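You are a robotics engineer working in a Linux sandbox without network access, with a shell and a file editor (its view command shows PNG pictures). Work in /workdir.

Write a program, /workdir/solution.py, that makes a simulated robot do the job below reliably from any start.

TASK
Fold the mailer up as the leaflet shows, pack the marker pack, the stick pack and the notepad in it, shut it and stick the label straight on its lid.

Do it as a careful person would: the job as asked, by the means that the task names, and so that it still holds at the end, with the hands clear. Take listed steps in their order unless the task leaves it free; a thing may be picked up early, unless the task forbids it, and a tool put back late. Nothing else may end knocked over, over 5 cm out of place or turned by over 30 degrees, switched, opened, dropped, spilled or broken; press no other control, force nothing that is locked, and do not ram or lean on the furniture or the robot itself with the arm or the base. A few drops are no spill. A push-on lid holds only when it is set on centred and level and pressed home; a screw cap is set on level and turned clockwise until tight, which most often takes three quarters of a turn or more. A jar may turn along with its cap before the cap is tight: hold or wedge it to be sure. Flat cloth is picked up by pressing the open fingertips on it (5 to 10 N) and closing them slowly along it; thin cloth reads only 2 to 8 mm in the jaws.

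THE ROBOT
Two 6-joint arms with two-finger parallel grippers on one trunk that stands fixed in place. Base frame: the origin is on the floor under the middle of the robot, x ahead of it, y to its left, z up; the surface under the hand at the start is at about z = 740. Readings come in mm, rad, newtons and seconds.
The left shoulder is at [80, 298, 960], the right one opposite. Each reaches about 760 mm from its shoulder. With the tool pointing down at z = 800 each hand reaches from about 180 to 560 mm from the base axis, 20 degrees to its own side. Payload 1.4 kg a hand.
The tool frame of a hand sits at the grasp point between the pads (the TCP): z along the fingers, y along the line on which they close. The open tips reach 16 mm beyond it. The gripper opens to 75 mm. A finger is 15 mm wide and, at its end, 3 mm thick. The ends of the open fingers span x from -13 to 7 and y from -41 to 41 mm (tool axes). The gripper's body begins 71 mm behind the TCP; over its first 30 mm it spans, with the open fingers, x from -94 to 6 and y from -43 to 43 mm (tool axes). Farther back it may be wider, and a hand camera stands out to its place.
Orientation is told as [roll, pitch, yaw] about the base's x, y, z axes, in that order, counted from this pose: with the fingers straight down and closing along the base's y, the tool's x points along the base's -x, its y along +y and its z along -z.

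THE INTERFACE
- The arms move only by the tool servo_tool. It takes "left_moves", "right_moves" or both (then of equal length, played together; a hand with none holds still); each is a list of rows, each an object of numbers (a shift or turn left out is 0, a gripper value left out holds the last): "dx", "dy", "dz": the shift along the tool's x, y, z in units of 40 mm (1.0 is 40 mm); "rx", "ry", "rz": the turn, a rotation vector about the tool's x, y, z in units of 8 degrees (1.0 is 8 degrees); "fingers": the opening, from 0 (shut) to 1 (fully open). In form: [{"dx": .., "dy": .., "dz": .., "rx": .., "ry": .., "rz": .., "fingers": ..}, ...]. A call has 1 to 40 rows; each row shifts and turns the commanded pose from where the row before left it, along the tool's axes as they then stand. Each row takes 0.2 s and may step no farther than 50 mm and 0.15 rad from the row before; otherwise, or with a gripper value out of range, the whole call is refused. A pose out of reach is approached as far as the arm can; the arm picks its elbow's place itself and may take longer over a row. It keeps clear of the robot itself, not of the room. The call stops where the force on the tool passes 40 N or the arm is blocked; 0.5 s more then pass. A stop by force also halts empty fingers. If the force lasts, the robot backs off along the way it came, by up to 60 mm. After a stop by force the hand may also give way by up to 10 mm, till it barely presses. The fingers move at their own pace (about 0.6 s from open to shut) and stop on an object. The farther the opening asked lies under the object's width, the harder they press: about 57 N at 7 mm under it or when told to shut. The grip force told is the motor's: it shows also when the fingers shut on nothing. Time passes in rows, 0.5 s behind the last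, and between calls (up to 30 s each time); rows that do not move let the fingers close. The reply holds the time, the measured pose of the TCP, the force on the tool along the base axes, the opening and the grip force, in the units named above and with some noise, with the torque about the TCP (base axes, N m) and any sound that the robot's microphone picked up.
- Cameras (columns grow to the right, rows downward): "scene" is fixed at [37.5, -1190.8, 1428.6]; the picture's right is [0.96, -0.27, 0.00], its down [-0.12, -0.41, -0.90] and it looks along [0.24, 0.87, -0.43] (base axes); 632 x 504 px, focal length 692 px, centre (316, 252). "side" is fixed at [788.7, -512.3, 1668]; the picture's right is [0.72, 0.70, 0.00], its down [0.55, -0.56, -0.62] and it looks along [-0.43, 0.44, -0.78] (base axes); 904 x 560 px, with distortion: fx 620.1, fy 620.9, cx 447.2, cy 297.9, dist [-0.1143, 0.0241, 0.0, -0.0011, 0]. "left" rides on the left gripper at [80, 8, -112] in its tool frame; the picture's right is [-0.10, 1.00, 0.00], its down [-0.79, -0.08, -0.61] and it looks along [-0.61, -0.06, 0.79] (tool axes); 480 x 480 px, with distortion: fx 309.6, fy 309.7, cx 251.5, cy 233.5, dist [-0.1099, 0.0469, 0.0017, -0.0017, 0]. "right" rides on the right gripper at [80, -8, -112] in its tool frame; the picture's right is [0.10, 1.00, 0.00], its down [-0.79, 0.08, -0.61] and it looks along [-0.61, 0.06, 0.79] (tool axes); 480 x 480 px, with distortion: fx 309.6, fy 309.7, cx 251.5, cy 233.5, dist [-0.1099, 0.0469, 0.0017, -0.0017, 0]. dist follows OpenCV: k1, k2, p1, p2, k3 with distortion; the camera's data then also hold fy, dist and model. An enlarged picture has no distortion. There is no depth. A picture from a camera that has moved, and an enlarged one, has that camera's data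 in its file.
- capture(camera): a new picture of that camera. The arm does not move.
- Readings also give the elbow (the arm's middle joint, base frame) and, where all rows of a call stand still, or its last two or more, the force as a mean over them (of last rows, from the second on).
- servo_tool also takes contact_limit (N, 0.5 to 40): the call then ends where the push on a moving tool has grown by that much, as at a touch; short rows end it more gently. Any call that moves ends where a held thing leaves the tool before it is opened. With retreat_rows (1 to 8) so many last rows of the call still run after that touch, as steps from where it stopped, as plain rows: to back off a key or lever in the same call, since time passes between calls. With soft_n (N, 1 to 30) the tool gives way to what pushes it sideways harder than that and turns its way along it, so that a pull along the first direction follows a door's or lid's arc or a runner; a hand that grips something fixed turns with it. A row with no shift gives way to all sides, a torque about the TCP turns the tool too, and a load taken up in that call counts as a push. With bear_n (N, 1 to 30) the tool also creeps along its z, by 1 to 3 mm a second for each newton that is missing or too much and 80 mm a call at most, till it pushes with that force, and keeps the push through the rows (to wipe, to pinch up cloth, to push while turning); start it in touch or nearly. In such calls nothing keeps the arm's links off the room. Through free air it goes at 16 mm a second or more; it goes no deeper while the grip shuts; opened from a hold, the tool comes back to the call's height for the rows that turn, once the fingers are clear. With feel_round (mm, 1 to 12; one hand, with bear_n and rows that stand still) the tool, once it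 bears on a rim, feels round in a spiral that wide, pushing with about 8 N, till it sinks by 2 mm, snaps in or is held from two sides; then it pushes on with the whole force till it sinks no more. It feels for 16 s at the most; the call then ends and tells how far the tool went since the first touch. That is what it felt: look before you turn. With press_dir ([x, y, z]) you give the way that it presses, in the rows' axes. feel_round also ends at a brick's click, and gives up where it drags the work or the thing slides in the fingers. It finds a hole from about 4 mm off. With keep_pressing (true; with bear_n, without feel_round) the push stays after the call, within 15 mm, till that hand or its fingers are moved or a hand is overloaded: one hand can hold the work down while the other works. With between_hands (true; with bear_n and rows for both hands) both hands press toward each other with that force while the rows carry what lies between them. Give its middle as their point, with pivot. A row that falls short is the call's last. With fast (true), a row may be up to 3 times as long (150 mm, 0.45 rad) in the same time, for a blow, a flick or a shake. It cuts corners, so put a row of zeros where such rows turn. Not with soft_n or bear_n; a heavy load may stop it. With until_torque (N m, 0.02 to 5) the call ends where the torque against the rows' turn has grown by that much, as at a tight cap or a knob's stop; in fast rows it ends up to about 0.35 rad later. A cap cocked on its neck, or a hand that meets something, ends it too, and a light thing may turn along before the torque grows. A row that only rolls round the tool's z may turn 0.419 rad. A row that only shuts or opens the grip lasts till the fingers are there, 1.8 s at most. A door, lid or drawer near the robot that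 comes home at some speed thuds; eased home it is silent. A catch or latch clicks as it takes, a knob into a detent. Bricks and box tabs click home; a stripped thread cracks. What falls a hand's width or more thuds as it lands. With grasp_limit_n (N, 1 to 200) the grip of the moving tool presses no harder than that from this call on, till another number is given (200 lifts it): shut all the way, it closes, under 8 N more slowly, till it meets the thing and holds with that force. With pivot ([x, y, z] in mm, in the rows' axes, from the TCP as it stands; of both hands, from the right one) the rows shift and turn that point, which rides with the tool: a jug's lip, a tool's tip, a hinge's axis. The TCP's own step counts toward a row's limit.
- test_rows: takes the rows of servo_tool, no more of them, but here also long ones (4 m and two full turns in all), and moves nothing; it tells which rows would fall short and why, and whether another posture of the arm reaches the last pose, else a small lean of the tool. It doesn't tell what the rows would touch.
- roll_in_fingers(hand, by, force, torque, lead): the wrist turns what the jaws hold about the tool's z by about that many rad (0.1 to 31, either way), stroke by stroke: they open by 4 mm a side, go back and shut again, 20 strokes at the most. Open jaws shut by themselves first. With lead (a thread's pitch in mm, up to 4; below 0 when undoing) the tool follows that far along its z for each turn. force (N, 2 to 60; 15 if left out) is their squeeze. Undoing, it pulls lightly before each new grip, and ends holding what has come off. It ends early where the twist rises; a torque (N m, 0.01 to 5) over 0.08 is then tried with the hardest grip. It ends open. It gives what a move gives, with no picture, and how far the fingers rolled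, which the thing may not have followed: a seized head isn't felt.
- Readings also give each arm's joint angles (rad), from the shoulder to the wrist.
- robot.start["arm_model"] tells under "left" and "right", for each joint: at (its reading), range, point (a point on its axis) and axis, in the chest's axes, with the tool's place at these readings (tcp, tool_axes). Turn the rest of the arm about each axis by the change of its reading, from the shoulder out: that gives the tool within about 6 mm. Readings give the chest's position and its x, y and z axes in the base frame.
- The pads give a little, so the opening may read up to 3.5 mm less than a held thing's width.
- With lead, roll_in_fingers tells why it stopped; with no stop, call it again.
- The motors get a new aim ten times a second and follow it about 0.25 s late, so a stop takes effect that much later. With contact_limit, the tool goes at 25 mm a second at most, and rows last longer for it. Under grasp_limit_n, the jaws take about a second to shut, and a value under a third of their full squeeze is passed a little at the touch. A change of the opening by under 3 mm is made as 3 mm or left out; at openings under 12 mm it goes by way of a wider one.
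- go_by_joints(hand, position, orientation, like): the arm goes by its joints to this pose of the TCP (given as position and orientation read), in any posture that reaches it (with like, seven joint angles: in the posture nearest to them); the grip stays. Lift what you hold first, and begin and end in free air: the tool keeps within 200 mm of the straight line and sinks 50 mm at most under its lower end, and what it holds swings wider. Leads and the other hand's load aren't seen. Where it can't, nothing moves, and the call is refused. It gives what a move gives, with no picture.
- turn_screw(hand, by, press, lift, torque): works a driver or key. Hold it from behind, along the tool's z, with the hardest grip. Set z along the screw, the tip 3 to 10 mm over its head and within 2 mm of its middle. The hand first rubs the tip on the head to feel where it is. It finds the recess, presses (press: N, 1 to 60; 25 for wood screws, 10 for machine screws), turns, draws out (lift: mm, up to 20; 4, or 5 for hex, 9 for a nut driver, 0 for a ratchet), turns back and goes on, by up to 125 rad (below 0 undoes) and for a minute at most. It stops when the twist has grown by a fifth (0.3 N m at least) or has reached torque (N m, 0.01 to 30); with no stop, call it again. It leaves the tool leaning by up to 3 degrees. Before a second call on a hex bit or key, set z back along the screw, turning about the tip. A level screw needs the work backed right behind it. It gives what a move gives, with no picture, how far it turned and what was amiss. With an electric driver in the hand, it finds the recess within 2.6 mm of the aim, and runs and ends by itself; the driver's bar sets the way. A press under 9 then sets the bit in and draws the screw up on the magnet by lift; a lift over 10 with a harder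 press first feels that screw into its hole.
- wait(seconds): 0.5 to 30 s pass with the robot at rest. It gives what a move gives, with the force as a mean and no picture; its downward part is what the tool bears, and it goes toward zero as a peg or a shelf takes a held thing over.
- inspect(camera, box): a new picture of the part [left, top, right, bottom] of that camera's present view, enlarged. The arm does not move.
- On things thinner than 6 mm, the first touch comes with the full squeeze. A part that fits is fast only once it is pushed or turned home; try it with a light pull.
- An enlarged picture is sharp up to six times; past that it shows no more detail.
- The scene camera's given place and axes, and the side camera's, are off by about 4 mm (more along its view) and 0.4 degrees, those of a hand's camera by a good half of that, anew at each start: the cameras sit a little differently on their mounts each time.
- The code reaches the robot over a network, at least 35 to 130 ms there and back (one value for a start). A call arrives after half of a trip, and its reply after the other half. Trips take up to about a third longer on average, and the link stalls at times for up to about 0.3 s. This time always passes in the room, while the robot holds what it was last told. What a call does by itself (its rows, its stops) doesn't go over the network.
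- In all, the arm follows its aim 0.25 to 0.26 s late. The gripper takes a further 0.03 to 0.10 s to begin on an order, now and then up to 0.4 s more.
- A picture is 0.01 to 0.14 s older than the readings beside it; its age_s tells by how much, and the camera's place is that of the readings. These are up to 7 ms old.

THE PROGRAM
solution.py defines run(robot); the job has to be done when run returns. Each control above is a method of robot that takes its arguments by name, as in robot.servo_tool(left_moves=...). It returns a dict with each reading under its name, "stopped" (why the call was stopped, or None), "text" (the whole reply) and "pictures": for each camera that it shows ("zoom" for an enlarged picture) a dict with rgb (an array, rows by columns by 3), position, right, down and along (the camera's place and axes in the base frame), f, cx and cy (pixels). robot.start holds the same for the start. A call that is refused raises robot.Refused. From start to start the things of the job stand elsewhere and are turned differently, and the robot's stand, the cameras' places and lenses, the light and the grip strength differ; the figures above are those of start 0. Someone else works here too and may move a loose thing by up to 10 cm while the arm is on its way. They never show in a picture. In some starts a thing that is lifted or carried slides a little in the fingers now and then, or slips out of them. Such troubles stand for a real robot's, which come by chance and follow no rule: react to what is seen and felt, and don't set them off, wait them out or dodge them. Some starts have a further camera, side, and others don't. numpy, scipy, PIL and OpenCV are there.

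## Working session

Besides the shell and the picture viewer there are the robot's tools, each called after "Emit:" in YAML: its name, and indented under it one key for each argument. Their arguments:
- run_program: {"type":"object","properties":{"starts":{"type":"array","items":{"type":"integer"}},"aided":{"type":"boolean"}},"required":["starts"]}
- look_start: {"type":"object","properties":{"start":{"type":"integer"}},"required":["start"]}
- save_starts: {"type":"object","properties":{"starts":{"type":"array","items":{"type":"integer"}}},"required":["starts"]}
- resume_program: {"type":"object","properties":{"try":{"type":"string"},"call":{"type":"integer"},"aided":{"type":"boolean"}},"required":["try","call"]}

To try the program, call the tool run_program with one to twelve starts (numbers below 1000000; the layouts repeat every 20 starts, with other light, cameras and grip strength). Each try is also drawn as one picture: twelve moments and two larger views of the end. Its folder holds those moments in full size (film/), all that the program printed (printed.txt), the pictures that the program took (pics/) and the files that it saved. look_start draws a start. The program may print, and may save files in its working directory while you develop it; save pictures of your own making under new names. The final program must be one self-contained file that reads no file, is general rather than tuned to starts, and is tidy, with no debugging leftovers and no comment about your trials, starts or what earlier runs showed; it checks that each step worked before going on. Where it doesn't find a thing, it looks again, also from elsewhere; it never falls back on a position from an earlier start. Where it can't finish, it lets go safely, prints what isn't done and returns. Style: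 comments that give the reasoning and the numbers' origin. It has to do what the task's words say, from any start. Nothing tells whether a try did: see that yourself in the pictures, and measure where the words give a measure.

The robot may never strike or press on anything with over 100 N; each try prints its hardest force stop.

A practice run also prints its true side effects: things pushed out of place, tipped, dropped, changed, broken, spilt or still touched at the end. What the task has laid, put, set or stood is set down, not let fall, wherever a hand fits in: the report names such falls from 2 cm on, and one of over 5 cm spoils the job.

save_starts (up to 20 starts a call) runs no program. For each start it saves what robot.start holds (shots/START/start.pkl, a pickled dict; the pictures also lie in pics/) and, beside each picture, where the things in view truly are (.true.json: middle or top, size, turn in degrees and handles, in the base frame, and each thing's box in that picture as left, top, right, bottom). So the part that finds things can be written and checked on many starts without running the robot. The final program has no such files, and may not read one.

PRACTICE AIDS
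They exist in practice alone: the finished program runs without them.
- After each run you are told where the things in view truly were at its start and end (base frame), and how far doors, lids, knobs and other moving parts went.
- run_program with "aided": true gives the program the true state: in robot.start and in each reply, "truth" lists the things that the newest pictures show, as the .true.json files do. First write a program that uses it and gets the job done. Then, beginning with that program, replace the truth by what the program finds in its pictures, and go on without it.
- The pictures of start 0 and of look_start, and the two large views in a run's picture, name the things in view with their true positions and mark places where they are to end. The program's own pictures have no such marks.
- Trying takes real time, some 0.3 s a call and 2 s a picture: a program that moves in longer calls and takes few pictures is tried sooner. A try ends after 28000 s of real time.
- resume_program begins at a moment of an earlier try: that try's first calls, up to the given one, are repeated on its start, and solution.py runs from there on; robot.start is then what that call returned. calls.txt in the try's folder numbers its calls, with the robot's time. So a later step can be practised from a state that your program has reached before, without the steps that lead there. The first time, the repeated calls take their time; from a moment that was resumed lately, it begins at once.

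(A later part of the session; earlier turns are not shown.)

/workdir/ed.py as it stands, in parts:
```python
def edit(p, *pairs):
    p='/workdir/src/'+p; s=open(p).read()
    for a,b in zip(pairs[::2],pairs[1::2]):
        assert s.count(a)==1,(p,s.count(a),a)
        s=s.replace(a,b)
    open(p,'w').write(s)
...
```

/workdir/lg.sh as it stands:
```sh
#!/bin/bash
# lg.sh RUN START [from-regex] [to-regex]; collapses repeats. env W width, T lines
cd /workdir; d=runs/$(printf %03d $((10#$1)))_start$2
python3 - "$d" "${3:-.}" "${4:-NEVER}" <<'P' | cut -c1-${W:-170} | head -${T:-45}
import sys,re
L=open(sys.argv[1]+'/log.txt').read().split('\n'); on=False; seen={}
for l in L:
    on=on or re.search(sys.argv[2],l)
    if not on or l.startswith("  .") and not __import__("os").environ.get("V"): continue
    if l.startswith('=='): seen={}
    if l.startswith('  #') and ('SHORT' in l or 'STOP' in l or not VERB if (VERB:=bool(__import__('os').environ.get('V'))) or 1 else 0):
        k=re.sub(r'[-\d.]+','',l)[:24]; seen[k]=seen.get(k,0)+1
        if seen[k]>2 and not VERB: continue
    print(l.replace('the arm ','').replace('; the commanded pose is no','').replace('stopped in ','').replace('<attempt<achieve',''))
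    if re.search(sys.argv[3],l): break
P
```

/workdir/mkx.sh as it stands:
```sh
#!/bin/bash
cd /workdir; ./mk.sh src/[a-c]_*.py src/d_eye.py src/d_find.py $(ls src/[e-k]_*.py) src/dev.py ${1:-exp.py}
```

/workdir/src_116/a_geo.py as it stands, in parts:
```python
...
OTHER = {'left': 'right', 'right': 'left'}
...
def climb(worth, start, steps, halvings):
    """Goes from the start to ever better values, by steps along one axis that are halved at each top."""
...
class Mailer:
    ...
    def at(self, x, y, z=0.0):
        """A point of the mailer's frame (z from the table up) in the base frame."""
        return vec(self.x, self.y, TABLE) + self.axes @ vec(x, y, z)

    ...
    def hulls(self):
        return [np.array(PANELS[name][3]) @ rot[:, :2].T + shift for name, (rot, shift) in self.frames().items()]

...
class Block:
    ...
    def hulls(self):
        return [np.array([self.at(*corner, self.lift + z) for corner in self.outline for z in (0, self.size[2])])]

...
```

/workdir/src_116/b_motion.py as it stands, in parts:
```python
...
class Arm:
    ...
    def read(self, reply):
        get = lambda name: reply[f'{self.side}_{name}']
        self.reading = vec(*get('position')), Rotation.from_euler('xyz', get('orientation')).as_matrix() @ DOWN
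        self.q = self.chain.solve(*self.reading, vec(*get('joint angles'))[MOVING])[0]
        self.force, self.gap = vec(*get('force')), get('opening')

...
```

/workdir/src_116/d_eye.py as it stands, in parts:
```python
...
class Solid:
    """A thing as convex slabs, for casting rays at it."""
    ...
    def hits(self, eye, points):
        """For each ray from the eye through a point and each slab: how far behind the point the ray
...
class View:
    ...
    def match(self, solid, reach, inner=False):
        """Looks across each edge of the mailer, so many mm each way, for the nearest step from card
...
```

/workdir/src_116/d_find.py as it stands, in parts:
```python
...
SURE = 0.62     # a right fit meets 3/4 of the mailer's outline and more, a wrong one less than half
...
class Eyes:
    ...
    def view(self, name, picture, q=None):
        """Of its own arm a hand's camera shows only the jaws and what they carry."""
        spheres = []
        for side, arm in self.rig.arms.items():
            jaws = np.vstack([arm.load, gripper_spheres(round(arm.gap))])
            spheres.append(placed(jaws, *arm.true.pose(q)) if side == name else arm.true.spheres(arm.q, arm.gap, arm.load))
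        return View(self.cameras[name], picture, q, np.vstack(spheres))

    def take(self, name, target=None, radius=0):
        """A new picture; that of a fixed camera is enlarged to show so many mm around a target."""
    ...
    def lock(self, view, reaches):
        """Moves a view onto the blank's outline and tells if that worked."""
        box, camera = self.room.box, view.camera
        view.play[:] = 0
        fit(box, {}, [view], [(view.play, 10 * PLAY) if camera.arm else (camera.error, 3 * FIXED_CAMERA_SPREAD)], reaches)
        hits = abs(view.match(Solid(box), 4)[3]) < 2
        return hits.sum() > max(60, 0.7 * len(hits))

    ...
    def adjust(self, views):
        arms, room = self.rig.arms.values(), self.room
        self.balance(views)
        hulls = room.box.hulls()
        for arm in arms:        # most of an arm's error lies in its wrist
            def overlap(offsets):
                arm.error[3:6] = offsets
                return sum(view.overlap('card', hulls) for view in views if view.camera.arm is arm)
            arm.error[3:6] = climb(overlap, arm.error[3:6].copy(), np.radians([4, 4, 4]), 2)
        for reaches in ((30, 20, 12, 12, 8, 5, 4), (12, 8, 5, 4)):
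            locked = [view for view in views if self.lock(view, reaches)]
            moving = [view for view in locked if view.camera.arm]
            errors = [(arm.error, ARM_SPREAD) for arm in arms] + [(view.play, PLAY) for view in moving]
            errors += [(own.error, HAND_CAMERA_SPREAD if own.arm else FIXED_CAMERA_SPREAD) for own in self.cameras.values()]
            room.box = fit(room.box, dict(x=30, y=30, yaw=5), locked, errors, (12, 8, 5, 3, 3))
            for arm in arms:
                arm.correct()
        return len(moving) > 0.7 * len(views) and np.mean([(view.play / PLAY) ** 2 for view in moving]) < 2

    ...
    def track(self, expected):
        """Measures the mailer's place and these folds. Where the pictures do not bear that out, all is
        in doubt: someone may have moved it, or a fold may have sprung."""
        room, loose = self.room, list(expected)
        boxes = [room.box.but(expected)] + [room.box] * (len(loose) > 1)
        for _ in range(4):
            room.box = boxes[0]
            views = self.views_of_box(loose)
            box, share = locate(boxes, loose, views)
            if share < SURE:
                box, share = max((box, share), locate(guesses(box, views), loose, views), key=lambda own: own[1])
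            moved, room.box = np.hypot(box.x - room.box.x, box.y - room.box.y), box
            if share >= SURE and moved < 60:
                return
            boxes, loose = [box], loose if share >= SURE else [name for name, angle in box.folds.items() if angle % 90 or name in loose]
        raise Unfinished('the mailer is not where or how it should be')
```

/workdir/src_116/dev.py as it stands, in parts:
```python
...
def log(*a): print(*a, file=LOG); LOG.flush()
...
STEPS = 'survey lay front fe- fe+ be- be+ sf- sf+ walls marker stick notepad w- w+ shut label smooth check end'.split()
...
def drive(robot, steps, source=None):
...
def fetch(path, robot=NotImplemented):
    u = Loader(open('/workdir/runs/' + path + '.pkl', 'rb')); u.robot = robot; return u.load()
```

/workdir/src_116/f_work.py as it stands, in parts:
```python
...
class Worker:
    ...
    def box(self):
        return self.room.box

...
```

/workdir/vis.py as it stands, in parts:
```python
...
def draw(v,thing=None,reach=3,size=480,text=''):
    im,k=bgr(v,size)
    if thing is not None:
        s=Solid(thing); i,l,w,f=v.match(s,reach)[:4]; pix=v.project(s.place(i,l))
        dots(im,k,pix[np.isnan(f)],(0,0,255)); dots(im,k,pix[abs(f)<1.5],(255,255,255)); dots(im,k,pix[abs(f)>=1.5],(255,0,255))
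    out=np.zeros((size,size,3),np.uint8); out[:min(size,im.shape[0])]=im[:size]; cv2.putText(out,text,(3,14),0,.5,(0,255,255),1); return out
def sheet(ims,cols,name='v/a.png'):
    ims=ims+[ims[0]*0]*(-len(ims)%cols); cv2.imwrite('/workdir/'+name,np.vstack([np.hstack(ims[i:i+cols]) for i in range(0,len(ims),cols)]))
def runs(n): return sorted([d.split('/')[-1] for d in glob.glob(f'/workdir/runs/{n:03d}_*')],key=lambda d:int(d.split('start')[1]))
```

```bash
cd /workdir && sed -n 1,110p src/h_tray.py; grep -n "" runs/116_start142/calls.txt | sed -n '205,245p' | cut -d: -f2 | tr '\n' ';'
```

```text
# ----------------------------------------------------------- folding the tray

FRONT_EARS, BACK_EARS = ([named(part, sign) for sign in HAND] for part in ('front ear', 'back ear'))


class Folder(Mover):
    def peel(self, side, path, crease, twists=(0, 4, -4), seconds=3):
        """Lifts an edge by the friction of a pad that pushes against it, its tip on the table; the
        hand that holds the blank pushes back. Where the edge overhangs, the tip goes lower. In the
        first degrees the edge may slip under the tip, which then shoots forward: the hand tries
        again with the next twist, so that another part of the pad takes the edge."""
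        rig, arm, holder = self.rig, self.rig.arms[side], OTHER[side]
        held = self.holding[holder]
        braced = held.but(push=held.push + max(0, -path[2].push @ crease.out - 5) * crease.out)
        for twist in twists:
            aims, overshoots = [aim.but(rot=turn(Z, twist) @ aim.rot) for aim in path], []
            self.reach(side, aims[0].but(20 * Z))
            floor = rig.touch(side, aims[0].but(5 * Z), force=7) or aims[0].but(-6 * Z)
            aims = [aim.but(floor.at - path[0].at) for aim in aims]
            rig.go(side, aims[1], step=8)
            for aim in aims[2:7]:
                rig.move({side: aim, holder: braced}, step=10)
                overshoots.append((aim.at - arm.here(aim.finger).at) @ crease.out)
                slipped = overshoots[-1] > min(20, overshoots[0] + 7)
                if slipped:
                    break
            else:
                rig.go(side, *aims[7:], step=10)
                rig.wait(seconds)
            clear = arm.aim.but(12 * crease.out, push=0 * Z)
            away = clear.but(at=path[0].at + 12 * crease.out + max(12, 0.6 * (clear.at[2] - TABLE)) * Z)
            rig.move({side: [clear, away], holder: held}, step=20)
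            if not slipped:
                return

    def front_wall(self):
        """The wall springs back by 60 degrees, so it is pressed over to 150."""
        rig = self.rig
        peeling = lambda box, push=15: peel_path(Crease(box, 'front', -32), 64, push, -1, gap=36)
        folding = lambda box, start=12: fold_path(Crease(box, 'front', -80), 64, start, 130, -1, 45)

        def attempt(failed):
            self.make_room(lambda box: {'left': peeling(box) + folding(box)})
            path = peeling(self.box, 15 + failed)
            self.hold('right', [(10, 25), (25, 25)], path + folding(self.box), 30, (10 + failed) * -self.box.axes[:, 1])
            if self.box.folds['front'] < 6:
                self.peel('left', path, Crease(self.box, 'front', 0), (4, 8, 0, -4))
                self.look({'front': 12})
            if self.box.folds['front'] >= 6:
                crease, path, held = Crease(self.box, 'front', -80), folding(self.box, self.box.folds['front']), self.holding['right']
                self.reach('left', path[0].but(8 * Z))
                rig.move({'left': path, 'right': [held, held.but(push=held.push + 5 * crease.out)]}, step=15)
                for angle, force in ((138, 8), (145, 15), (150, 22)):
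                    rig.go('left', path[-1].but(at=crease.at(angle, 54) + 2 * Z, push=force * leaning(-crease.out, 25)), step=10)
                rig.wait(SETTING)
                back = [aim.but(push=0 * Z) for aim in folding(self.box)[:-7:-1]]
                rig.move({'left': back + [back[-1].but(50 * Z)], 'right': held}, step=20)
                self.room.box = self.box.but({'front': 88} | dict.fromkeys(FRONT_EARS, -8))
            self.let_go('right')
            self.look({name: self.box.folds[name] for name in ['front', *FRONT_EARS]})

        self.achieve('raise the front wall', lambda: self.box.folds['front'] > 80, attempt)

    def front_ear(self, sign):
        rig, side, name = self.rig, HAND[sign], named('front ear', sign)
        twisting = lambda box, angles: twist_path(Crease(box, name, -108), 40, angles, 0, sign)

        def attempt(failed):
            self.make_room(lambda box: {side: twisting(box, (20, 150))})
            start = self.box.folds[name]
            path = [aim for aim in twisting(self.box, range(int(max(start, 0)), 161, 10)) if rig.arms[side].reaches([aim])]
            self.hold(OTHER[side], [(-60 * sign, 30), (-140 * sign, 0)], path, 18)
            if self.pinch(side, path[0].but(at=twisting(self.box, [start])[0].at), 70 if start < 50 else 40, 25):
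                rig.go(side, *path, step=20)
                rig.wait(SETTING)
                rig.go(side, *twisting(self.box, range(150, 89, -10)), step=20)
            self.withdraw(side)
            self.let_go(OTHER[side])
            self.look({name: 88, 'front': self.box.folds['front']})

        self.achieve('turn a front ear in', lambda: self.box.folds[name] > 72, attempt)

    def back_ear(self, sign):
        rig, side, name = self.rig, HAND[sign], named('back ear', sign)
        peeling = lambda box, push=6: peel_path(Crease(box, name, 90), 60, push, -sign)

        def attempt(failed):
            self.make_room(lambda box: {side: peeling(box) + back_ear_path(box, sign)})
            self.hold(OTHER[side], [(-50 * sign, 45), (-140 * sign, 30)], peeling(self.box) + back_ear_path(self.box, sign))
            if self.box.folds[name] < 6:
                self.peel(side, peeling(self.box, 6 + 1.5 * failed), Crease(self.box, name, 90))
                self.look({name: 12})
            if self.box.folds[name] >= 6:
                path, back = back_ear_path(self.box, sign, self.box.folds[name]), back_ear_path(self.box, sign)[:-7:-1]
                self.reach(side, path[0].but(8 * Z))
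                rig.go(side, *path, step=15)
                rig.wait(SETTING)
                rig.go(side, *[aim.but(push=0 * Z) for aim in back + [back[-1].but(40 * Z)]], step=20)
                self.room.box = self.box.but({name: 90})
            self.let_go(OTHER[side])
            self.look({name: self.box.folds[name]})

        self.achieve('turn a back ear in', lambda: self.box.folds[name] > 75, attempt)

    def side_flap(self, sign):
        """Breaks a side flap's creases, so that it stays off the table for the finger that rolls it."""
        rig, side, names = self.rig, HAND[sign], [named(part, sign) for part in ('outer', 'top', 'inner')]
        peeling = lambda box, push=9: peel_path(Crease(box, names[1], 0), 70, push, -sign, 50)
205 334.4 s wait;206 334.5 s capture;207 337.5 s servo_tool;208 339.1 s wait;209 339.1 s capture;210 339.2 s inspect;211 339.2 s inspect;212 345.7 s servo_tool;213 347.2 s wait;214 347.3 s capture;215 348.1 s servo_tool;216 349.7 s wait;217 349.7 s capture;218 349.8 s inspect;219 349.9 s inspect;220 355.8 s servo_tool;221 357.4 s wait;222 357.4 s capture;223 358.3 s servo_tool;224 359.8 s wait;225 359.9 s capture;226 360.0 s inspect;227 360.1 s inspect;228 364.9 s servo_tool;229 366.4 s wait;230 366.4 s capture;231 367.3 s servo_tool;232 368.8 s wait;233 368.9 s capture;234 369.0 s inspect;235 369.1 s inspect;236 375.6 s servo_tool;237 380.2 s servo_tool;238 383.2 s servo_tool;239 384.7 s wait;240 384.8 s capture;241 389.5 s servo_tool;242 391.1 s wait;243 391.2 s capture;244 391.3 s inspect;245 391.3 s inspect;
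```

```bash
cd /workdir && cat > exp.py <<'E'
def run(robot):
    drive(robot, STEPS[:4])
E
./mkx.sh; python3 - <<'E'
import cv2,numpy as np,glob
fs=['278_left','280_right','281_zoom','282_zoom','302_left','305_right']
import os
print(sorted(os.listdir('runs/116_start142/pics'))[-60:][::2])
ims=[]
for f in ['294_left','297_right','298_zoom','299_zoom']:
    im=cv2.imread(f'runs/116_start142/pics/{f}.png'); im=cv2.resize(im,(480,int(480*im.shape[0]/im.shape[1]))); o=np.zeros((480,480,3),np.uint8); o[:im.shape[0]]=im[:480]; ims.append(o)
cv2.imwrite('v/a.png',np.vstack([np.hstack(ims[:2]),np.hstack(ims[2:])]))
E
```

```text
built
['245_zoom.json', '246_zoom.json', '249_left.json', '252_right.json', '253_zoom.json', '254_zoom.json', '258_left.json', '261_right.json', '262_zoom.json', '263_zoom.json', '266_left.json', '269_right.json', '270_zoom.json', '271_zoom.json', '277_left.json', '280_right.json', '281_zoom.json', '282_zoom.json', '285_left.json', '288_right.json', '289_zoom.json', '290_zoom.json', '294_left.json', '297_right.json', '298_zoom.json', '299_zoom.json', '302_left.json', '305_right.json', '306_zoom.json', '307_zoom.json']
```

View /workdir/v/a.png

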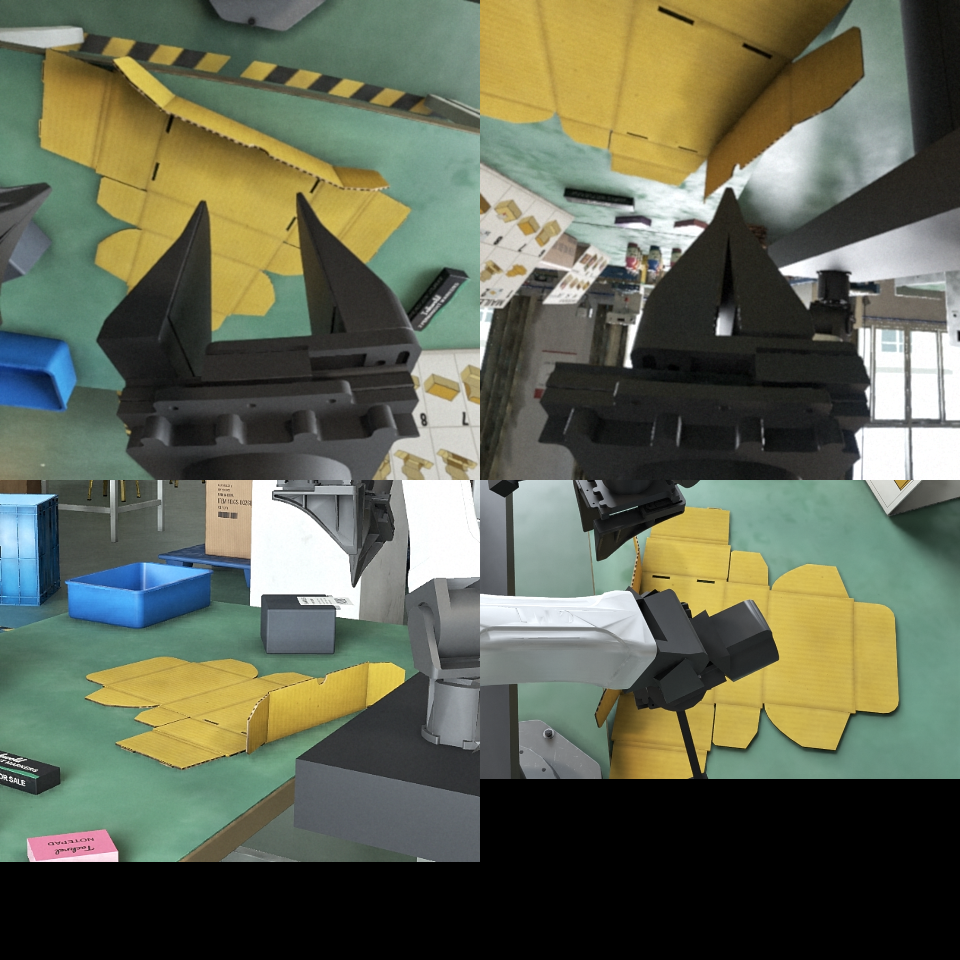

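Emit:
run_program:
  starts: [142]
  aided: true

```text
start 142: the program ran to its end; ended at 440 s after 271 calls; force stops 0; side effects: none; picture: runs/117_start142/film.png
truly, at the start (base frame, mm): mailer middle [383.0, 50.0, 741.0], turned -91.0 degrees; marker pack middle [549.0, 373.0, 750.0], turned 176.0 degrees; mailer inside top [387.0, 50.0, 743.0], turned -91.0 degrees; stick pack middle [503.0, 534.0, 750.0], turned -147.0 degrees; notepad middle [352.0, 505.0, 749.0], turned 48.0 degrees; label middle [478.0, -359.0, 815.0], turned -59.0 degrees; mailer left inner wall middle [386.0, 257.0, 741.0], turned to 0.0 degrees (shut 90.0, open 0.0); mailer left wall top middle [385.0, 221.0, 741.0], turned to 0.0 degrees (shut 90.0, open 0.0); label feeder middle [513.0, -338.0, 777.0], turned -59.0 degrees; mailer left front ear middle [290.0, 180.0, 741.0], turned to -0.0 degrees (shut 90.0, open 0.0); mailer left outer wall middle [385.0, 186.0, 741.0], turned to 0.0 degrees (shut 90.0, open 0.0); mailer right inner wall middle [380.0, -158.0, 741.0], turned to 0.0 degrees (shut 90.0, open 0.0); mailer left back ear middle [480.0, 177.0, 741.0], turned to 0.0 degrees (shut 90.0, open 0.0); mailer right wall top middle [380.0, -122.0, 741.0], turned to 0.0 degrees (shut 90.0, open 0.0); mailer right front ear middle [286.0, -78.0, 741.0], turned to -0.0 degrees (shut 90.0, open 0.0); mailer right outer wall middle [381.0, -86.0, 741.0], turned to 0.0 degrees (shut 90.0, open 0.0)
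truly, at the end (base frame, mm): mailer middle [382.0, 8.0, 741.0], turned -105.0 degrees; marker pack middle [549.0, 373.0, 750.0], turned 176.0 degrees; mailer inside top [385.0, 7.0, 743.0], turned -105.0 degrees; stick pack middle [503.0, 534.0, 750.0], turned -147.0 degrees; notepad middle [352.0, 505.0, 749.0], turned 48.0 degrees; label middle [478.0, -359.0, 815.0], turned -59.0 degrees; mailer right inner wall middle [328.0, -192.0, 742.0], turned to 0.0 degrees (shut 90.0, open 0.0); mailer left front ear middle [343.0, 150.0, 772.0], turned to -19.2 degrees (shut 90.0, open 0.0); mailer right wall top middle [337.0, -158.0, 742.0], turned to 0.2 degrees (shut 90.0, open 0.0); mailer left inner wall middle [435.0, 208.0, 742.0], turned to -0.0 degrees (shut 90.0, open 0.0); label feeder middle [513.0, -338.0, 777.0], turned -59.0 degrees; mailer left wall top middle [426.0, 174.0, 742.0], turned to 0.0 degrees (shut 90.0, open 0.0); mailer right front ear middle [277.0, -96.0, 772.0], turned to -19.2 degrees (shut 90.0, open 0.0); mailer right outer wall middle [346.0, -124.0, 742.0], turned to 0.0 degrees (shut 90.0, open 0.0); mailer left outer wall middle [417.0, 139.0, 742.0], turned to 0.0 degrees (shut 90.0, open 0.0); mailer right back ear middle [440.0, -141.0, 742.0], turned to 0.0 degrees (shut 90.0, open 0.0)
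truly, parts that move: mailer left inner wall turns from 90 (shut) to 0 (open) degrees: 0 at the start, 0 to 0 on the way, -0 at the end; mailer left wall top turns from 90 (shut) to 0 (open) degrees: 0 at the start, 0 to 0 on the way, 0 at the end; mailer left front ear turns from 90 (shut) to 0 (open) degrees: -0 at the start, -40.8 to -0 on the way, -19.2 at the end; mailer left outer wall turns from 90 (shut) to 0 (open) degrees: 0 at the start, 0 to 0.1 on the way, 0 at the end; mailer right inner wall turns from 90 (shut) to 0 (open) degrees: 0 at the start, 0 to 0 on the way, 0 at the end; mailer left back ear turns from 90 (shut) to 0 (open) degrees: 0 at the start, 0 to 0 on the way, 0 at the end; mailer right wall top turns from 90 (shut) to 0 (open) degrees: 0 at the start, 0 to 0.2 on the way, 0.2 at the end; mailer right front ear turns from 90 (shut) to 0 (open) degrees: -0 at the start, -40.8 to -0 on the way, -19.2 at the end
```

```bash
cd /workdir && T=60 ./lg.sh 117 142; export OMP_NUM_THREADS=1 OPENBLAS_NUM_THREADS=1; cat > k11.py <<'E'
exec(open('vis.py').read())
L=fetch('117_start142/looks')
ims=[]
for l in L[-14:-12]:
    print(l['n'],[ (v.name, (lambda h:(len(h),round(h.mean(),2)))(abs(v.match(Solid(l['got']),3)[3])<2)) for v in l['views']])
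l=[l for l in L if l['got'].folds['front']>60][0]
print(l['n'],[ (v.name, (lambda h:(len(h),round(h.mean(),2)))(abs(v.match(Solid(l['got']),3)[3])<2)) for v in l['views']])
sheet([draw(v,l['got'],3,560,v.name) for v in l['views']],2)
E
python3 k11.py
```

```text
== survey done, call 110, 123s real, cpu 19, clock 174
 #118 look4 [383,50,-91] e(-1,0)+0.0 sh0.68 
== lay done, call 118, 134s real, cpu 22, clock 187
 #135 look4 [380,8,-104] e(-1,-1)-0.2 sh0.69 
 #163 look3 [382,8,-105] e(0,0)-0.1 sh0.56 front=13-0
 #163 look3 [382,8,-105] e(0,0)-0.1 sh0.56 front=13-0
 #168 look3 [382,8,-105] e(0,0)-0.1 sh0.56 front=13-0
 #168 look3 [382,8,-105] e(0,0)-0.1 sh0.56 front=13-0
 #173 look3 [382,8,-105] e(0,0)-0.1 sh0.56 front=13-0
 #173 look3 [382,8,-105] e(0,0)-0.1 sh0.56 front=13-0
 #178 look3 [382,8,-105] e(0,0)-0.1 sh0.57 front=13-1
 #178 look3 [382,8,-105] e(0,0)-0.1 sh0.57 front=13-1
!! Broke off: the mailer is not where or how it should be
 #190 look4 [382,6,-105] e(-2,-2)+0.1 sh0.70 front=13+0
 #211 look4 [382,8,-105] e(0,-1)-0.1 sh0.55 front=89+0 frontE-=-19+16 frontE+=-19+3
 #211 look4 [382,8,-105] e(0,-1)-0.1 sh0.57 front=89+0 frontE-=-19+16 frontE+=-19+1
 #219 look4 [382,8,-105] e(0,-1)-0.0 sh0.59 front=89+1 frontE+=-19-1 frontE-=-19+16
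 #219 look4 [382,8,-105] e(0,-1)-0.0 sh0.59 front=89+1 frontE+=-19-1 frontE-=-19+16
 #227 look4 [382,8,-105] e(0,-1)-0.1 sh0.59 front=89-0 frontE+=-19+1 frontE-=-19+16
 #227 look4 [382,8,-105] e(0,-1)-0.1 sh0.59 front=89-0 frontE+=-19+1 frontE-=-19+16
 #235 look4 [382,8,-105] e(0,-1)-0.0 sh0.60 front=89+1 frontE+=-19-1 frontE-=-19+16
 #235 look4 [382,8,-105] e(0,-1)-0.1 sh0.59 front=89+0 frontE+=-19+1 frontE-=-19+16
!! Broke off: the mailer is not where or how it should be
 #245 look4 [382,8,-105] e(0,-1)-0.1 sh0.60 front=89+0 frontE+=-19+1 frontE-=-19+16
 #245 look4 [382,8,-105] e(0,-1)-0.1 sh0.60 front=89+0 frontE+=-19+1 frontE-=-19+16
 #253 look4 [382,8,-105] e(1,-1)-0.0 sh0.54 front=89+0 frontE+=-19+11 frontE-=-19+16
 #253 look4 [382,8,-105] e(1,-2)-0.0 sh0.54 front=89+0 frontE+=-19+10 frontE-=-19+16
 #261 look4 [382,8,-105] e(0,-1)-0.1 sh0.59 front=89+0 frontE+=-19+2 frontE-=-19+16
 #261 look4 [382,8,-105] e(0,-1)-0.1 sh0.59 front=89-0 frontE+=-19+1 frontE-=-19+15
 #269 look4 [382,8,-105] e(1,-2)-0.0 sh0.60 front=89+1 frontE+=-19-1 frontE-=-19+16
 #269 look4 [382,8,-105] e(0,-1)-0.0 sh0.60 front=89+0 frontE+=-19-1 frontE-=-19+16
!! Broke off: the mailer is not where or how it should be
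UNFINISHED front

219 [('left', (273, np.float64(0.81))), ('right', (185, np.float64(0.78))), ('scene', (310, np.float64(0.03))), ('side', (244, np.float64(0.95)))]
219 [('left', (273, np.float64(0.81))), ('right', (185, np.float64(0.78))), ('scene', (310, np.float64(0.03))), ('side', (244, np.float64(0.95)))]
211 [('left', (220, np.float64(0.75))), ('right', (184, np.float64(0.77))), ('scene', (313, np.float64(0.03))), ('side', (244, np.float64(0.92)))]
```

View /workdir/v/a.png

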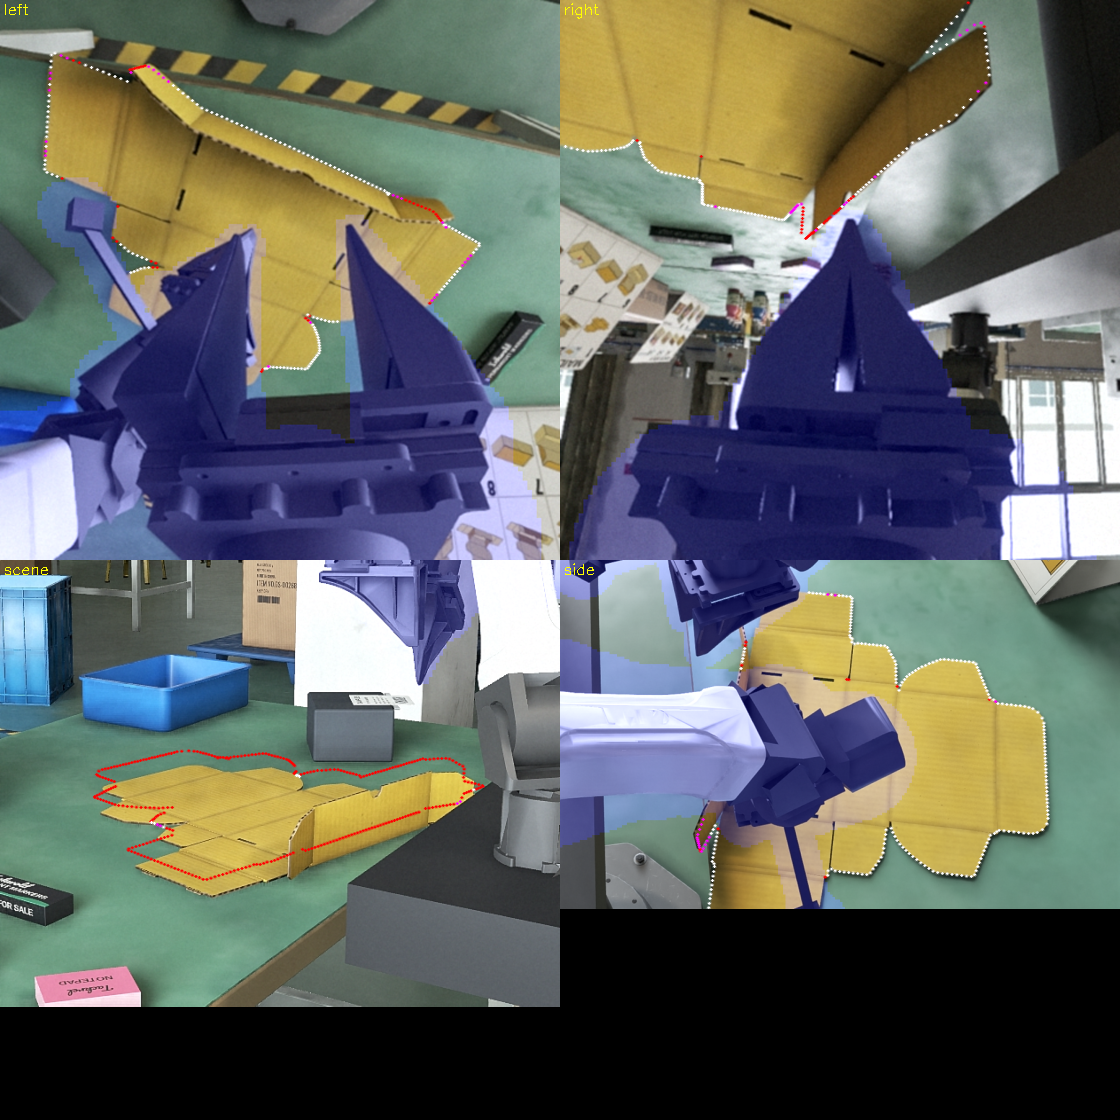

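```bash
cd /workdir && grep -n "def climb" -A18 src/a_geo.py; grep -n "self.fixed\|eyes.fixed" src/*.py | cut -c1-200; ls shots | tr '\n' ' '; ls shots/0; export OMP_NUM_THREADS=1 OPENBLAS_NUM_THREADS=1; cat > k12.py <<'E'
exec(open('vis.py').read())
rig,room,eyes,spy=fetch('117_start142/cp_lay')
L=fetch('117_start142/looks'); l=L[0]; v=l['views'][2]; print(v.name, v.camera.error, v.camera.gains)
room.box=l['got']
c=v.camera; c.error[:]=0
print('plain', eyes.lock(v,(30, 20, 12, 12, 8, 5, 4)), c.error[:3], np.degrees(c.error[3:]).round(2), (abs(v.match(Solid(room.box),4)[3])<2).mean())
c.error[:]=0; hulls=room.box.hulls()
def overlap(o):
    c.error[3:5]=o; return v.overlap('card',hulls)
c.error[3:5]=climb(overlap,np.zeros(2),np.radians([.5,.5]),3); print(np.degrees(c.error[3:]).round(2))
print('climb', eyes.lock(v,(12, 8, 5, 4)), c.error[:3], np.degrees(c.error[3:]).round(2), (abs(v.match(Solid(room.box),4)[3])<2).mean())
E
python3 k12.py
```

```text
61:def climb(worth, start, steps, halvings):
62-    """Goes from the start to ever better values, by steps along one axis that are halved at each top."""
63-    best, steps = (worth(start), start), np.diag(np.array(steps, float))
64-    for _ in range(halvings + 1):
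65-        for _ in range(12):
66-            top = max(((worth(best[1] + step), best[1] + step) for step in (*steps, *-steps)), key=lambda own: own[0])
67-            if top[0] <= best[0]:
68-                break
69-            best = top
70-        steps /= 2
71-    return best[1]
72-
73-
74-# ---------------------------------------------------------------- the mailer
75-
76-CARD = 3.0      # thickness; the creases turn about the middle of the card
77-
78-
79-def _both_halves(half):
src/d_find.py:143:        self.fixed = [name for name in self.cameras if name not in OTHER]
src/d_find.py:223:        views += [self.take(name, room.box.at(0, 80), 380) for name in self.fixed]
src/d_find.py:378:        return views + [self.take(name, box.at(0, 60, 30), 330) for name in self.fixed]
src/dev.py:92:    for n in eyes.fixed: eyes.take(n, room.box.at(0, 0, 60), 170)
0 1 10 11 12 13 14 15 16 17 18 19 2 21 22 29 3 30 31 32 33 38 39 4 42 5 50 51 58 59 6 62 7 70 78 8 82 9 90 98 pics
start.pkl
scene [0. 0. 0. 0. 0. 0.] [1.1 1.  1. ]
plain True [-4.  -3.3  8.5] [ 0.4 -0.2  0.3] 0.7724550898203593
[ 0.5 -0.3  0. ]
climb True [-4.  -3.3  8.5] [ 0.4 -0.2  0.3] 0.7724550898203593
```

```bash
cd /workdir && export OMP_NUM_THREADS=1 OPENBLAS_NUM_THREADS=1; cat > k13.py <<'E'
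exec(open('vis.py').read())
for r in runs(106)+runs(105):
    L=fetch(r+'/looks'); sh={}
    for l in L[::3]:
        for v in l['views']:
            h=abs(v.match(Solid(l['got']),3)[3])<2
            if len(h)>30: sh.setdefault(v.name,[]).append(h.mean())
            vars(v).pop('layers',None)
    lo=min(float(x) for x in re.findall(r' sh([\d.]+)',open('runs/'+r+'/log.txt').read()))
    print(r,{k:(round(v[0],2),round(min(v),2),round(float(np.median(v)),2)) for k,v in sh.items()},lo); del L
E
python3 k13.py 2>&1 | sed 's/np.float64//g'
```

```text
106_start121 {'left': ((0.88), (0.75), 0.89), 'right': ((0.9), (0.78), 0.91), 'scene': ((0.86), (0.86), 0.92), 'side': ((0.77), (0.77), 0.95)} 0.8
106_start122 {'left': ((0.9), (0.63), 0.83), 'right': ((0.92), (0.58), 0.85), 'scene': ((0.97), (0.79), 0.95), 'side': ((0.97), (0.84), 0.93)} 0.71
106_start123 {'left': ((0.87), (0.67), 0.89), 'right': ((0.92), (0.72), 0.92), 'scene': ((0.92), (0.8), 0.94), 'side': ((0.94), (0.67), 0.92)} 0.78
106_start124 {'left': ((0.88), (0.76), 0.88), 'right': ((0.9), (0.79), 0.89), 'scene': ((0.79), (0.77), 0.87), 'side': ((0.92), (0.69), 0.94)} 0.81
106_start126 {'left': ((0.91), (0.85), 0.91), 'right': ((0.93), (0.75), 0.9), 'scene': ((0.73), (0.73), 0.95), 'side': ((0.96), (0.81), 0.93)} 0.81
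106_start129 {'left': ((0.9), (0.7), 0.87), 'right': ((0.92), (0.77), 0.89), 'scene': ((0.93), (0.85), 0.94), 'side': ((0.87), (0.78), 0.92)} 0.78
106_start132 {'left': ((0.91), (0.75), 0.89), 'right': ((0.9), (0.75), 0.9), 'scene': ((0.76), (0.76), 0.94), 'side': ((0.96), (0.85), 0.94)} 0.82
106_start133 {'left': ((0.87), (0.77), 0.87), 'right': ((0.91), (0.72), 0.91), 'scene': ((0.92), (0.91), 0.94), 'side': ((0.96), (0.84), 0.93)} 0.83
106_start134 {'left': ((0.77), (0.77), 0.9), 'right': ((0.88), (0.86), 0.92), 'scene': ((0.9), (0.86), 0.96), 'side': ((0.95), (0.84), 0.93)} 0.83
106_start136 {'left': ((0.86), (0.81), 0.86), 'right': ((0.87), (0.74), 0.91), 'scene': ((0.95), (0.82), 0.95), 'side': ((0.93), (0.9), 0.95)} 0.84
106_start137 {'left': ((0.87), (0.67), 0.9), 'right': ((0.94), (0.77), 0.92), 'scene': ((0.84), (0.77), 0.93), 'side': ((0.58), (0.58), 0.94)} 0.77
106_start138 {'left': ((0.9), (0.77), 0.9), 'right': ((0.9), (0.76), 0.9), 'scene': ((0.96), (0.86), 0.96), 'side': ((0.95), (0.89), 0.95)} 0.73
105_start100 {'left': ((0.8), (0.67), 0.89), 'right': ((0.94), (0.81), 0.91), 'scene': ((0.61), (0.61), 0.96), 'side': ((0.77), (0.77), 0.94)} 0.75
105_start104 {'left': ((0.87), (0.66), 0.88), 'right': ((0.91), (0.74), 0.91), 'scene': ((0.96), (0.84), 0.92), 'side': ((0.96), (0.73), 0.92)} 0.78
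105_start105 {'left': ((0.85), (0.5), 0.86), 'right': ((0.9), (0.76), 0.91), 'scene': ((0.76), (0.74), 0.8), 'side': ((0.96), (0.76), 0.93)} 0.79
105_start107 {'left': ((0.84), (0.71), 0.88), 'right': ((0.92), (0.75), 0.88), 'scene': ((0.8), (0.8), 0.95), 'side': ((0.96), (0.8), 0.91)} 0.84
105_start108 {'left': ((0.91), (0.72), 0.91), 'right': ((0.85), (0.74), 0.92), 'scene': ((0.96), (0.82), 0.94), 'side': ((0.97), (0.83), 0.88)} 0.82
105_start110 {'left': ((0.89), (0.81), 0.9), 'right': ((0.91), (0.86), 0.91), 'scene': ((0.89), (0.79), 0.93), 'side': ((0.95), (0.6), 0.9)} 0.8
105_start111 {'left': ((0.9), (0.66), 0.93), 'right': ((0.93), (0.79), 0.91), 'scene': ((0.94), (0.74), 0.93), 'side': ((0.97), (0.92), 0.96)} 0.86
105_start112 {'left': ((0.94), (0.65), 0.89), 'right': ((0.91), (0.76), 0.88), 'scene': ((0.75), (0.66), 0.92), 'side': ((0.98), (0.81), 0.92)} 0.8
105_start115 {'left': ((0.89), (0.76), 0.84), 'right': ((0.93), (0.64), 0.91), 'scene': ((0.95), (0.85), 0.91), 'side': ((0.96), (0.74), 0.93)} 0.74
105_start116 {'left': ((0.86), (0.64), 0.86), 'right': ((0.91), (0.63), 0.86), 'scene': ((0.94), (0.84), 0.93), 'side': ((0.94), (0.68), 0.93)} 0.72
105_start117 {'left': ((0.86), (0.58), 0.87), 'right': ((0.96), (0.85), 0.94), 'scene': ((0.92), (0.88), 0.95), 'side': ((0.94), (0.83), 0.92)} 0.75
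105_start119 {'left': ((0.91), (0.7), 0.89), 'right': ((0.93), (0.86), 0.92), 'scene': ((0.97), (0.8), 0.94), 'side': ((0.95), (0.86), 0.92)} 0.82
```

```bash
cd /workdir && python3 - <<'E'
exec(open('ed.py').read())
edit('d_find.py',
"""        \"\"\"Moves a view onto the blank's outline and tells if that worked.\"\"\"
""", """        \"\"\"Moves a view onto the blank's outline and tells if that worked. From low down, much of the
        outline is the card's dark cut edge, so half of it has to do.\"\"\"
""",
"return hits.sum() > max(60, 0.7 * len(hits))", "return hits.sum() > max(60, 0.5 * len(hits))",
"""        views += [self.take(name, room.box.at(0, 80), 380) for name in self.fixed]
""", """        views += [self.take(name, room.box.at(0, 80), 380) for name in self.cameras if name not in OTHER]
""",
"""        self.fixed = [name for name in self.cameras if name not in OTHER]
""", """        self.fixed = []         # the fixed cameras that could be calibrated
""",
"""        return len(moving) > 0.7 * len(views) and""", """        self.fixed = [name for name, own in self.cameras.items() for view in locked if view.camera is own and not own.arm]
        return len(moving) > 0.7 * len(views) and""",
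"""        in doubt: someone may have moved it, or a fold may have sprung.\"\"\"""", """        in doubt: someone may have moved it, or a fold may have sprung. Where more pictures give
        no better fit, the light is to blame, and less will do.\"\"\"""",
"""        for _ in range(4):
            room.box = boxes[0]""", """        for enough in np.linspace(SURE, 0.5, 4):
            room.box = boxes[0]""",
"if share >= SURE and moved < 60:", "if share >= enough and moved < 60:")
E
cat src/g_pack.py
```

```text
# ------------------------------------------------------------------ the packs

# Each pack's place in the tray: y of its middle, height of its foot, and the tool's lean away from
# the lid. The notepad lies on the other two and ends 20 mm under the lid.
STOWAGE = {'marker pack': (32, 3, 19), 'stick pack': (-21, 3, 3), 'notepad': (2, 24, 13)}
GRIP_DEPTH = 12        # of the fingertips under a pack's top


class HemmedIn(Unfinished):
    """A pack can be neither gripped nor nudged."""


class Packer(Mover):
    def grips(self, side, thing):
        """Aims that take a pack across its width, as far as the hand has room for them. The jaws open as
        wide as they can with their tips 8 mm from the neighbours."""
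        tips = lambda gap: np.array([thing.at(x, y * gap / 2) for x in (-12, 0, 12) for y in (-1, 1)])
        gaps = [gap for gap in np.linspace(75, thing.size[1] + 16, 4) if all(own.flat_gap(tips(gap)).min() > 8 for own in self.room.things.values())]
        grips = [Aim(thing.at(0, 0, thing.size[2] - GRIP_DEPTH), thing.axes @ turn(Z, yaw) @ turn(Y, pitch) @ DOWN, gap)
                 for gap in gaps[:1] for pitch in (0, 20, -20, 35, -35) for yaw in (0, 180)]
        return [grip for grip in grips if self.room.clearance(side, [grip, grip.but(70 * Z)], [self.box], floor=5) > 5]

    def best_carry(self, side, name, places):
        """The grip and the place to let go with the most room, or None where no grip has any.
        places(thing, grip) gives the choices for the latter."""
        room, thing = self.room, self.room.things[name]
        with room.without(name):
            plans = [[grip, place, place.but(90 * Z)] for grip in self.grips(side, thing) for place in places(thing, grip)]
            plan, gap = room.best(side, plans, [self.box], enough=20) if plans else (None, -np.inf)
        return plan[:2] if gap > -8 else None     # the spheres are some 8 mm bigger than the hand

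    def shift_for(self, side, thing):
        """The shortest shift over free table after which the jaws can get at a pack, even if it goes
        20 mm less far or 10 mm farther; None if there is none."""
        free = np.min([self.free_map(), self.apart_from(pose_of(self.box)[None]), self.room.green], axis=0)
        inward, now = unit(vec(400 - thing.x, -330 * SIGN[side] - thing.y, 0)), on_map(free, thing.rim).min()
        slid = lambda shift: thing.moved(dict(x=shift[0], y=shift[1]))
        for far, angle in itertools.product((50, 80, 110, 140), sorted(range(-180, 180, 20), key=abs)):
            way = turn(Z, angle) @ inward
            if (all(on_map(free, thing.rim + own * way).min() >= min(15, now - 5 + own / 5) for own in range(10, far + 11, 10))
                    and all(self.grips(side, slid(own * way)) for own in (far - 20, far + 10))):
                return far * way
        return None

    def nudge(self, side, name):
        """Slides a pack that the jaws cannot get at, with the fingertips on its top."""
        room, thing = self.room, self.room.things[name]
        with room.without(name):
            top, shift = thing.at(0, 0, thing.size[2]), self.shift_for(side, thing)
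            if shift is None:
                raise HemmedIn(f'the {name} is hemmed in')
            (_, start, end), _ = self.fingertip(side, [[top + 50 * Z, top, top + shift]], push=-5 * Z, leans=(20, 38, 52))
        self.reach(side, start.but(35 * Z))
        floor = self.rig.touch(side, start.but(15 * Z), 28)
        if floor and floor.at[2] < top[2] + 15:
            self.rig.go(side, floor.but(push=-5 * Z), end.but(floor.at - start.at, push=-5 * Z + 2 * unit(shift)), step=15)
            room.things[name] = thing.moved(dict(x=shift[0], y=shift[1]))
        self.rig.go(side, self.rig.arms[side].here().but(40 * Z, gap=0), step=15)

    def apart_from(self, poses):
        """How far each cell is from the mailer at any of these poses."""
        mask = np.ones(MAP.shape[:2], np.uint8)
        for pose in poses:
            for hull in Mailer(*pose, self.box.folds).hulls():
                cv2.fillConvexPoly(mask, cv2.convexHull(np.int32((hull[:, 1::-1] - MAP[0, 0, 1::-1]) / CELL + 0.5)), 0)
        return CELL * ndimage.distance_transform_edt(mask)

    def over_pack(self, side, name, places):
        """Brings the hand over a pack, till that is seen to lie where the hand is about to go. Gives the
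        grip and the place."""
        for _ in range(7):
            thing, plan = self.room.things[name], self.best_carry(side, name, places)
            if not plan:
                self.nudge(side, name)
                self.eyes.find_pack(name, side)
                continue
            self.reach(side, plan[0].but(70 * Z))
            seen = self.eyes.find_pack(name, side, from_here=True)
            along, across, _ = thing.local(seen.at(0, 0))
            if plan[0].rot[2, 2] > -0.99 and abs(along) < 45:       # a leaning hand sees the pack's far end in glare
                along, self.room.things[name] = 0, Block(*thing.at(0, across)[:2], seen.yaw, thing.size)
            if np.hypot(along, across) < 25 and abs(wrap(2 * (seen.yaw - thing.yaw))) < 30:
                plan = self.best_carry(side, name, places)
                if plan:
                    return plan
        raise Unfinished(f'could not get at the {name}')

    def hand_for(self, name):
        return 'left' if self.room.things[name].y > -60 else 'right'

    def carry(self, name, places):
        """Takes a pack and sets it down at one of the places. Tells whether it got there."""
        rig, room = self.rig, self.room
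        side = self.hand_for(name)
        arm, (grip, place) = rig.arms[side], self.over_pack(side, name, places)
        self.reach(side, grip.but(35 * Z))
        thing = room.things.pop(name)
        _, width, height = thing.size
        # Far from the blank the hand's height is known to 10 mm only, so the tips feel for the table.
        floor = rig.touch(side, grip.but(4 * Z), 24)
        if floor and floor.at[2] > TABLE + height - 4:      # a finger stands on a pack
            rig.go(side, grip.but(70 * Z), step=20)
            room.things[name] = thing
            return False
        taken = (floor or grip.but(-12 * Z)).but((height - GRIP_DEPTH - 2) * Z)
        rig.go(side, taken, step=10)
        rig.go(side, taken.but(gap=-10), grasp_limit_n=12)       # light cartons: no harder than this
        rig.wait(1)
        still_held = lambda: abs(arm.gap - width) < 6
        lattice = [thing.at(x, y, height / 2) for x in np.linspace(-1, 1, 7) * (thing.size[0] / 2 - 8) for y in (10 - width / 2, width / 2 - 10)]
        arm.load = np.c_[(lattice - grip.tcp) @ grip.rot, np.full(14, 14)]
        shut = lambda aim, rise=0: aim.but(rise * Z, gap=-10)

        def bring(aim):
            """Tells whether the pack stands there; where the hand is stopped 2 cm too high, it rises again."""
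            above = shut(aim, 90 if aim.box else 35)
            if not (room.travel(side, above, carrying=True, step=25) and still_held()):
                return False
            if rig.go(side, shut(aim, 16), step=15, carrying=True):
                rig.touch(side, shut(aim, 10), 20, 5)
            if arm.here().at[2] > aim.at[2] + 20 and still_held():
                rig.go(side, above, step=15, carrying=True)
                return False
            return True

        arrived = still_held() and rig.go(side, shut(taken, 35), step=15, carrying=True) and still_held() and bring(place)
        if not arrived and still_held():
            bring(taken)
        arm.load, room.things[name], aim = arm.load[:0], thing, arm.aim.but(gap=min(75, max(arm.gap, width) + 7))
        rig.go(side, aim, grasp_limit_n=200)
        rig.go(side, aim.but(-80 * aim.rot[:, 2]), step=20)
        return arrived

    def set_aside(self, name, apart):
        """Sets a pack down on free table, if it lies where the map `apart` is below 0."""
        room = self.room
        for _ in range(3):
            thing = room.things[name]
            if on_map(apart, thing.rim).min() >= 0:
                return
            with room.without(name):
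                free = np.min([apart - 12, self.free_map() - 35, room.green - 10], axis=0)
            spots = [Block(x, y, yaw, thing.size) for x in range(230, 600, 20) for y in range(150, 620, 20) for yaw in range(0, 180, 30)]
            spot = min(spots, key=lambda own: 10 * max(0, -on_map(free, own.rim).min()) + np.hypot(own.x - 380, own.y - 400) / 2
                       + np.hypot(own.x - thing.x, own.y - thing.y) / 4 + abs(wrap(2 * (own.yaw - thing.yaw))) / 6)
            if self.carry(name, lambda thing, grip: [Aim(spot.at(*thing.local(grip.at)), spot.axes @ turn(Z, yaw) @ thing.axes.T @ grip.rot, grip.gap)
                                                     for yaw in (0, 180)]):
                room.things[name] = spot
            self.eyes.find_pack(name, self.hand_for(name))

    def lay_out(self):
        """Brings the blank to where it is folded, its lid pointing away from the robot. The packs are to
        keep off its way there, and farther off that place; it has to make do with those that cannot be moved."""
        with self.room.without(*PACKS):
            goal = self.place_for(tray_paths, most=120)
            poses = np.vstack([pose_of(self.box), self.route(goal)])
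        way = poses[np.linalg.norm((poses - poses[0]) * (1, 1, 3), axis=1) > 10]
        for name in sorted(PACKS, key=lambda name: self.room.things[name].x):
            with contextlib.suppress(HemmedIn):
                self.set_aside(name, np.minimum(self.apart_from(np.vstack([way, poses[-1]])) - 15, self.apart_from(poses[-1:]) - 55))
        self.look()
        self.drag_to(self.place_for(tray_paths, most=120))

    def clear_around(self, name):
        """Sets the neighbours of a pack aside, if it can be neither gripped nor nudged."""
        room, side, thing = self.room, self.hand_for(name), self.room.things[name]
        with room.without(name):
            if self.grips(side, thing) or self.shift_for(side, thing) is not None:
                return
            others = [other for other in PACKS if other in room.things]
        for other in others:
            with contextlib.suppress(HemmedIn):
                self.set_aside(other, np.minimum(self.apart_from(pose_of(self.box)[None]) - 55, thing.flat_gap(MAP) - 130))

    def pack(self, name):
        y, z, lean = STOWAGE[name]

        def places(thing, grip):
            box, (_, width, height) = self.box, thing.size
            return [Aim(box.at(0, y, z + height - GRIP_DEPTH + abs(sin(lean)) * width / 2), box.axes @ turn(X, lean) @ turn(Z, yaw) @ thing.axes.T @ grip.rot,
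                        width + 7, box=box) for yaw in (0, 180)]

        def attempt(failed):
            self.clear_around(name)
            carried = self.carry(name, places)
            self.look()
            if self.eyes.in_tray(name, z):
                del self.room.things[name]
            elif not self.eyes.seek_pack(name, 'left'):
                if not carried:
                    raise Unfinished(f'the {name} is out of sight')
                del self.room.things[name]      # it was let go in the tray and lies nowhere else

        self.achieve(f'pack the {name}', lambda: name not in self.room.things, attempt)
```

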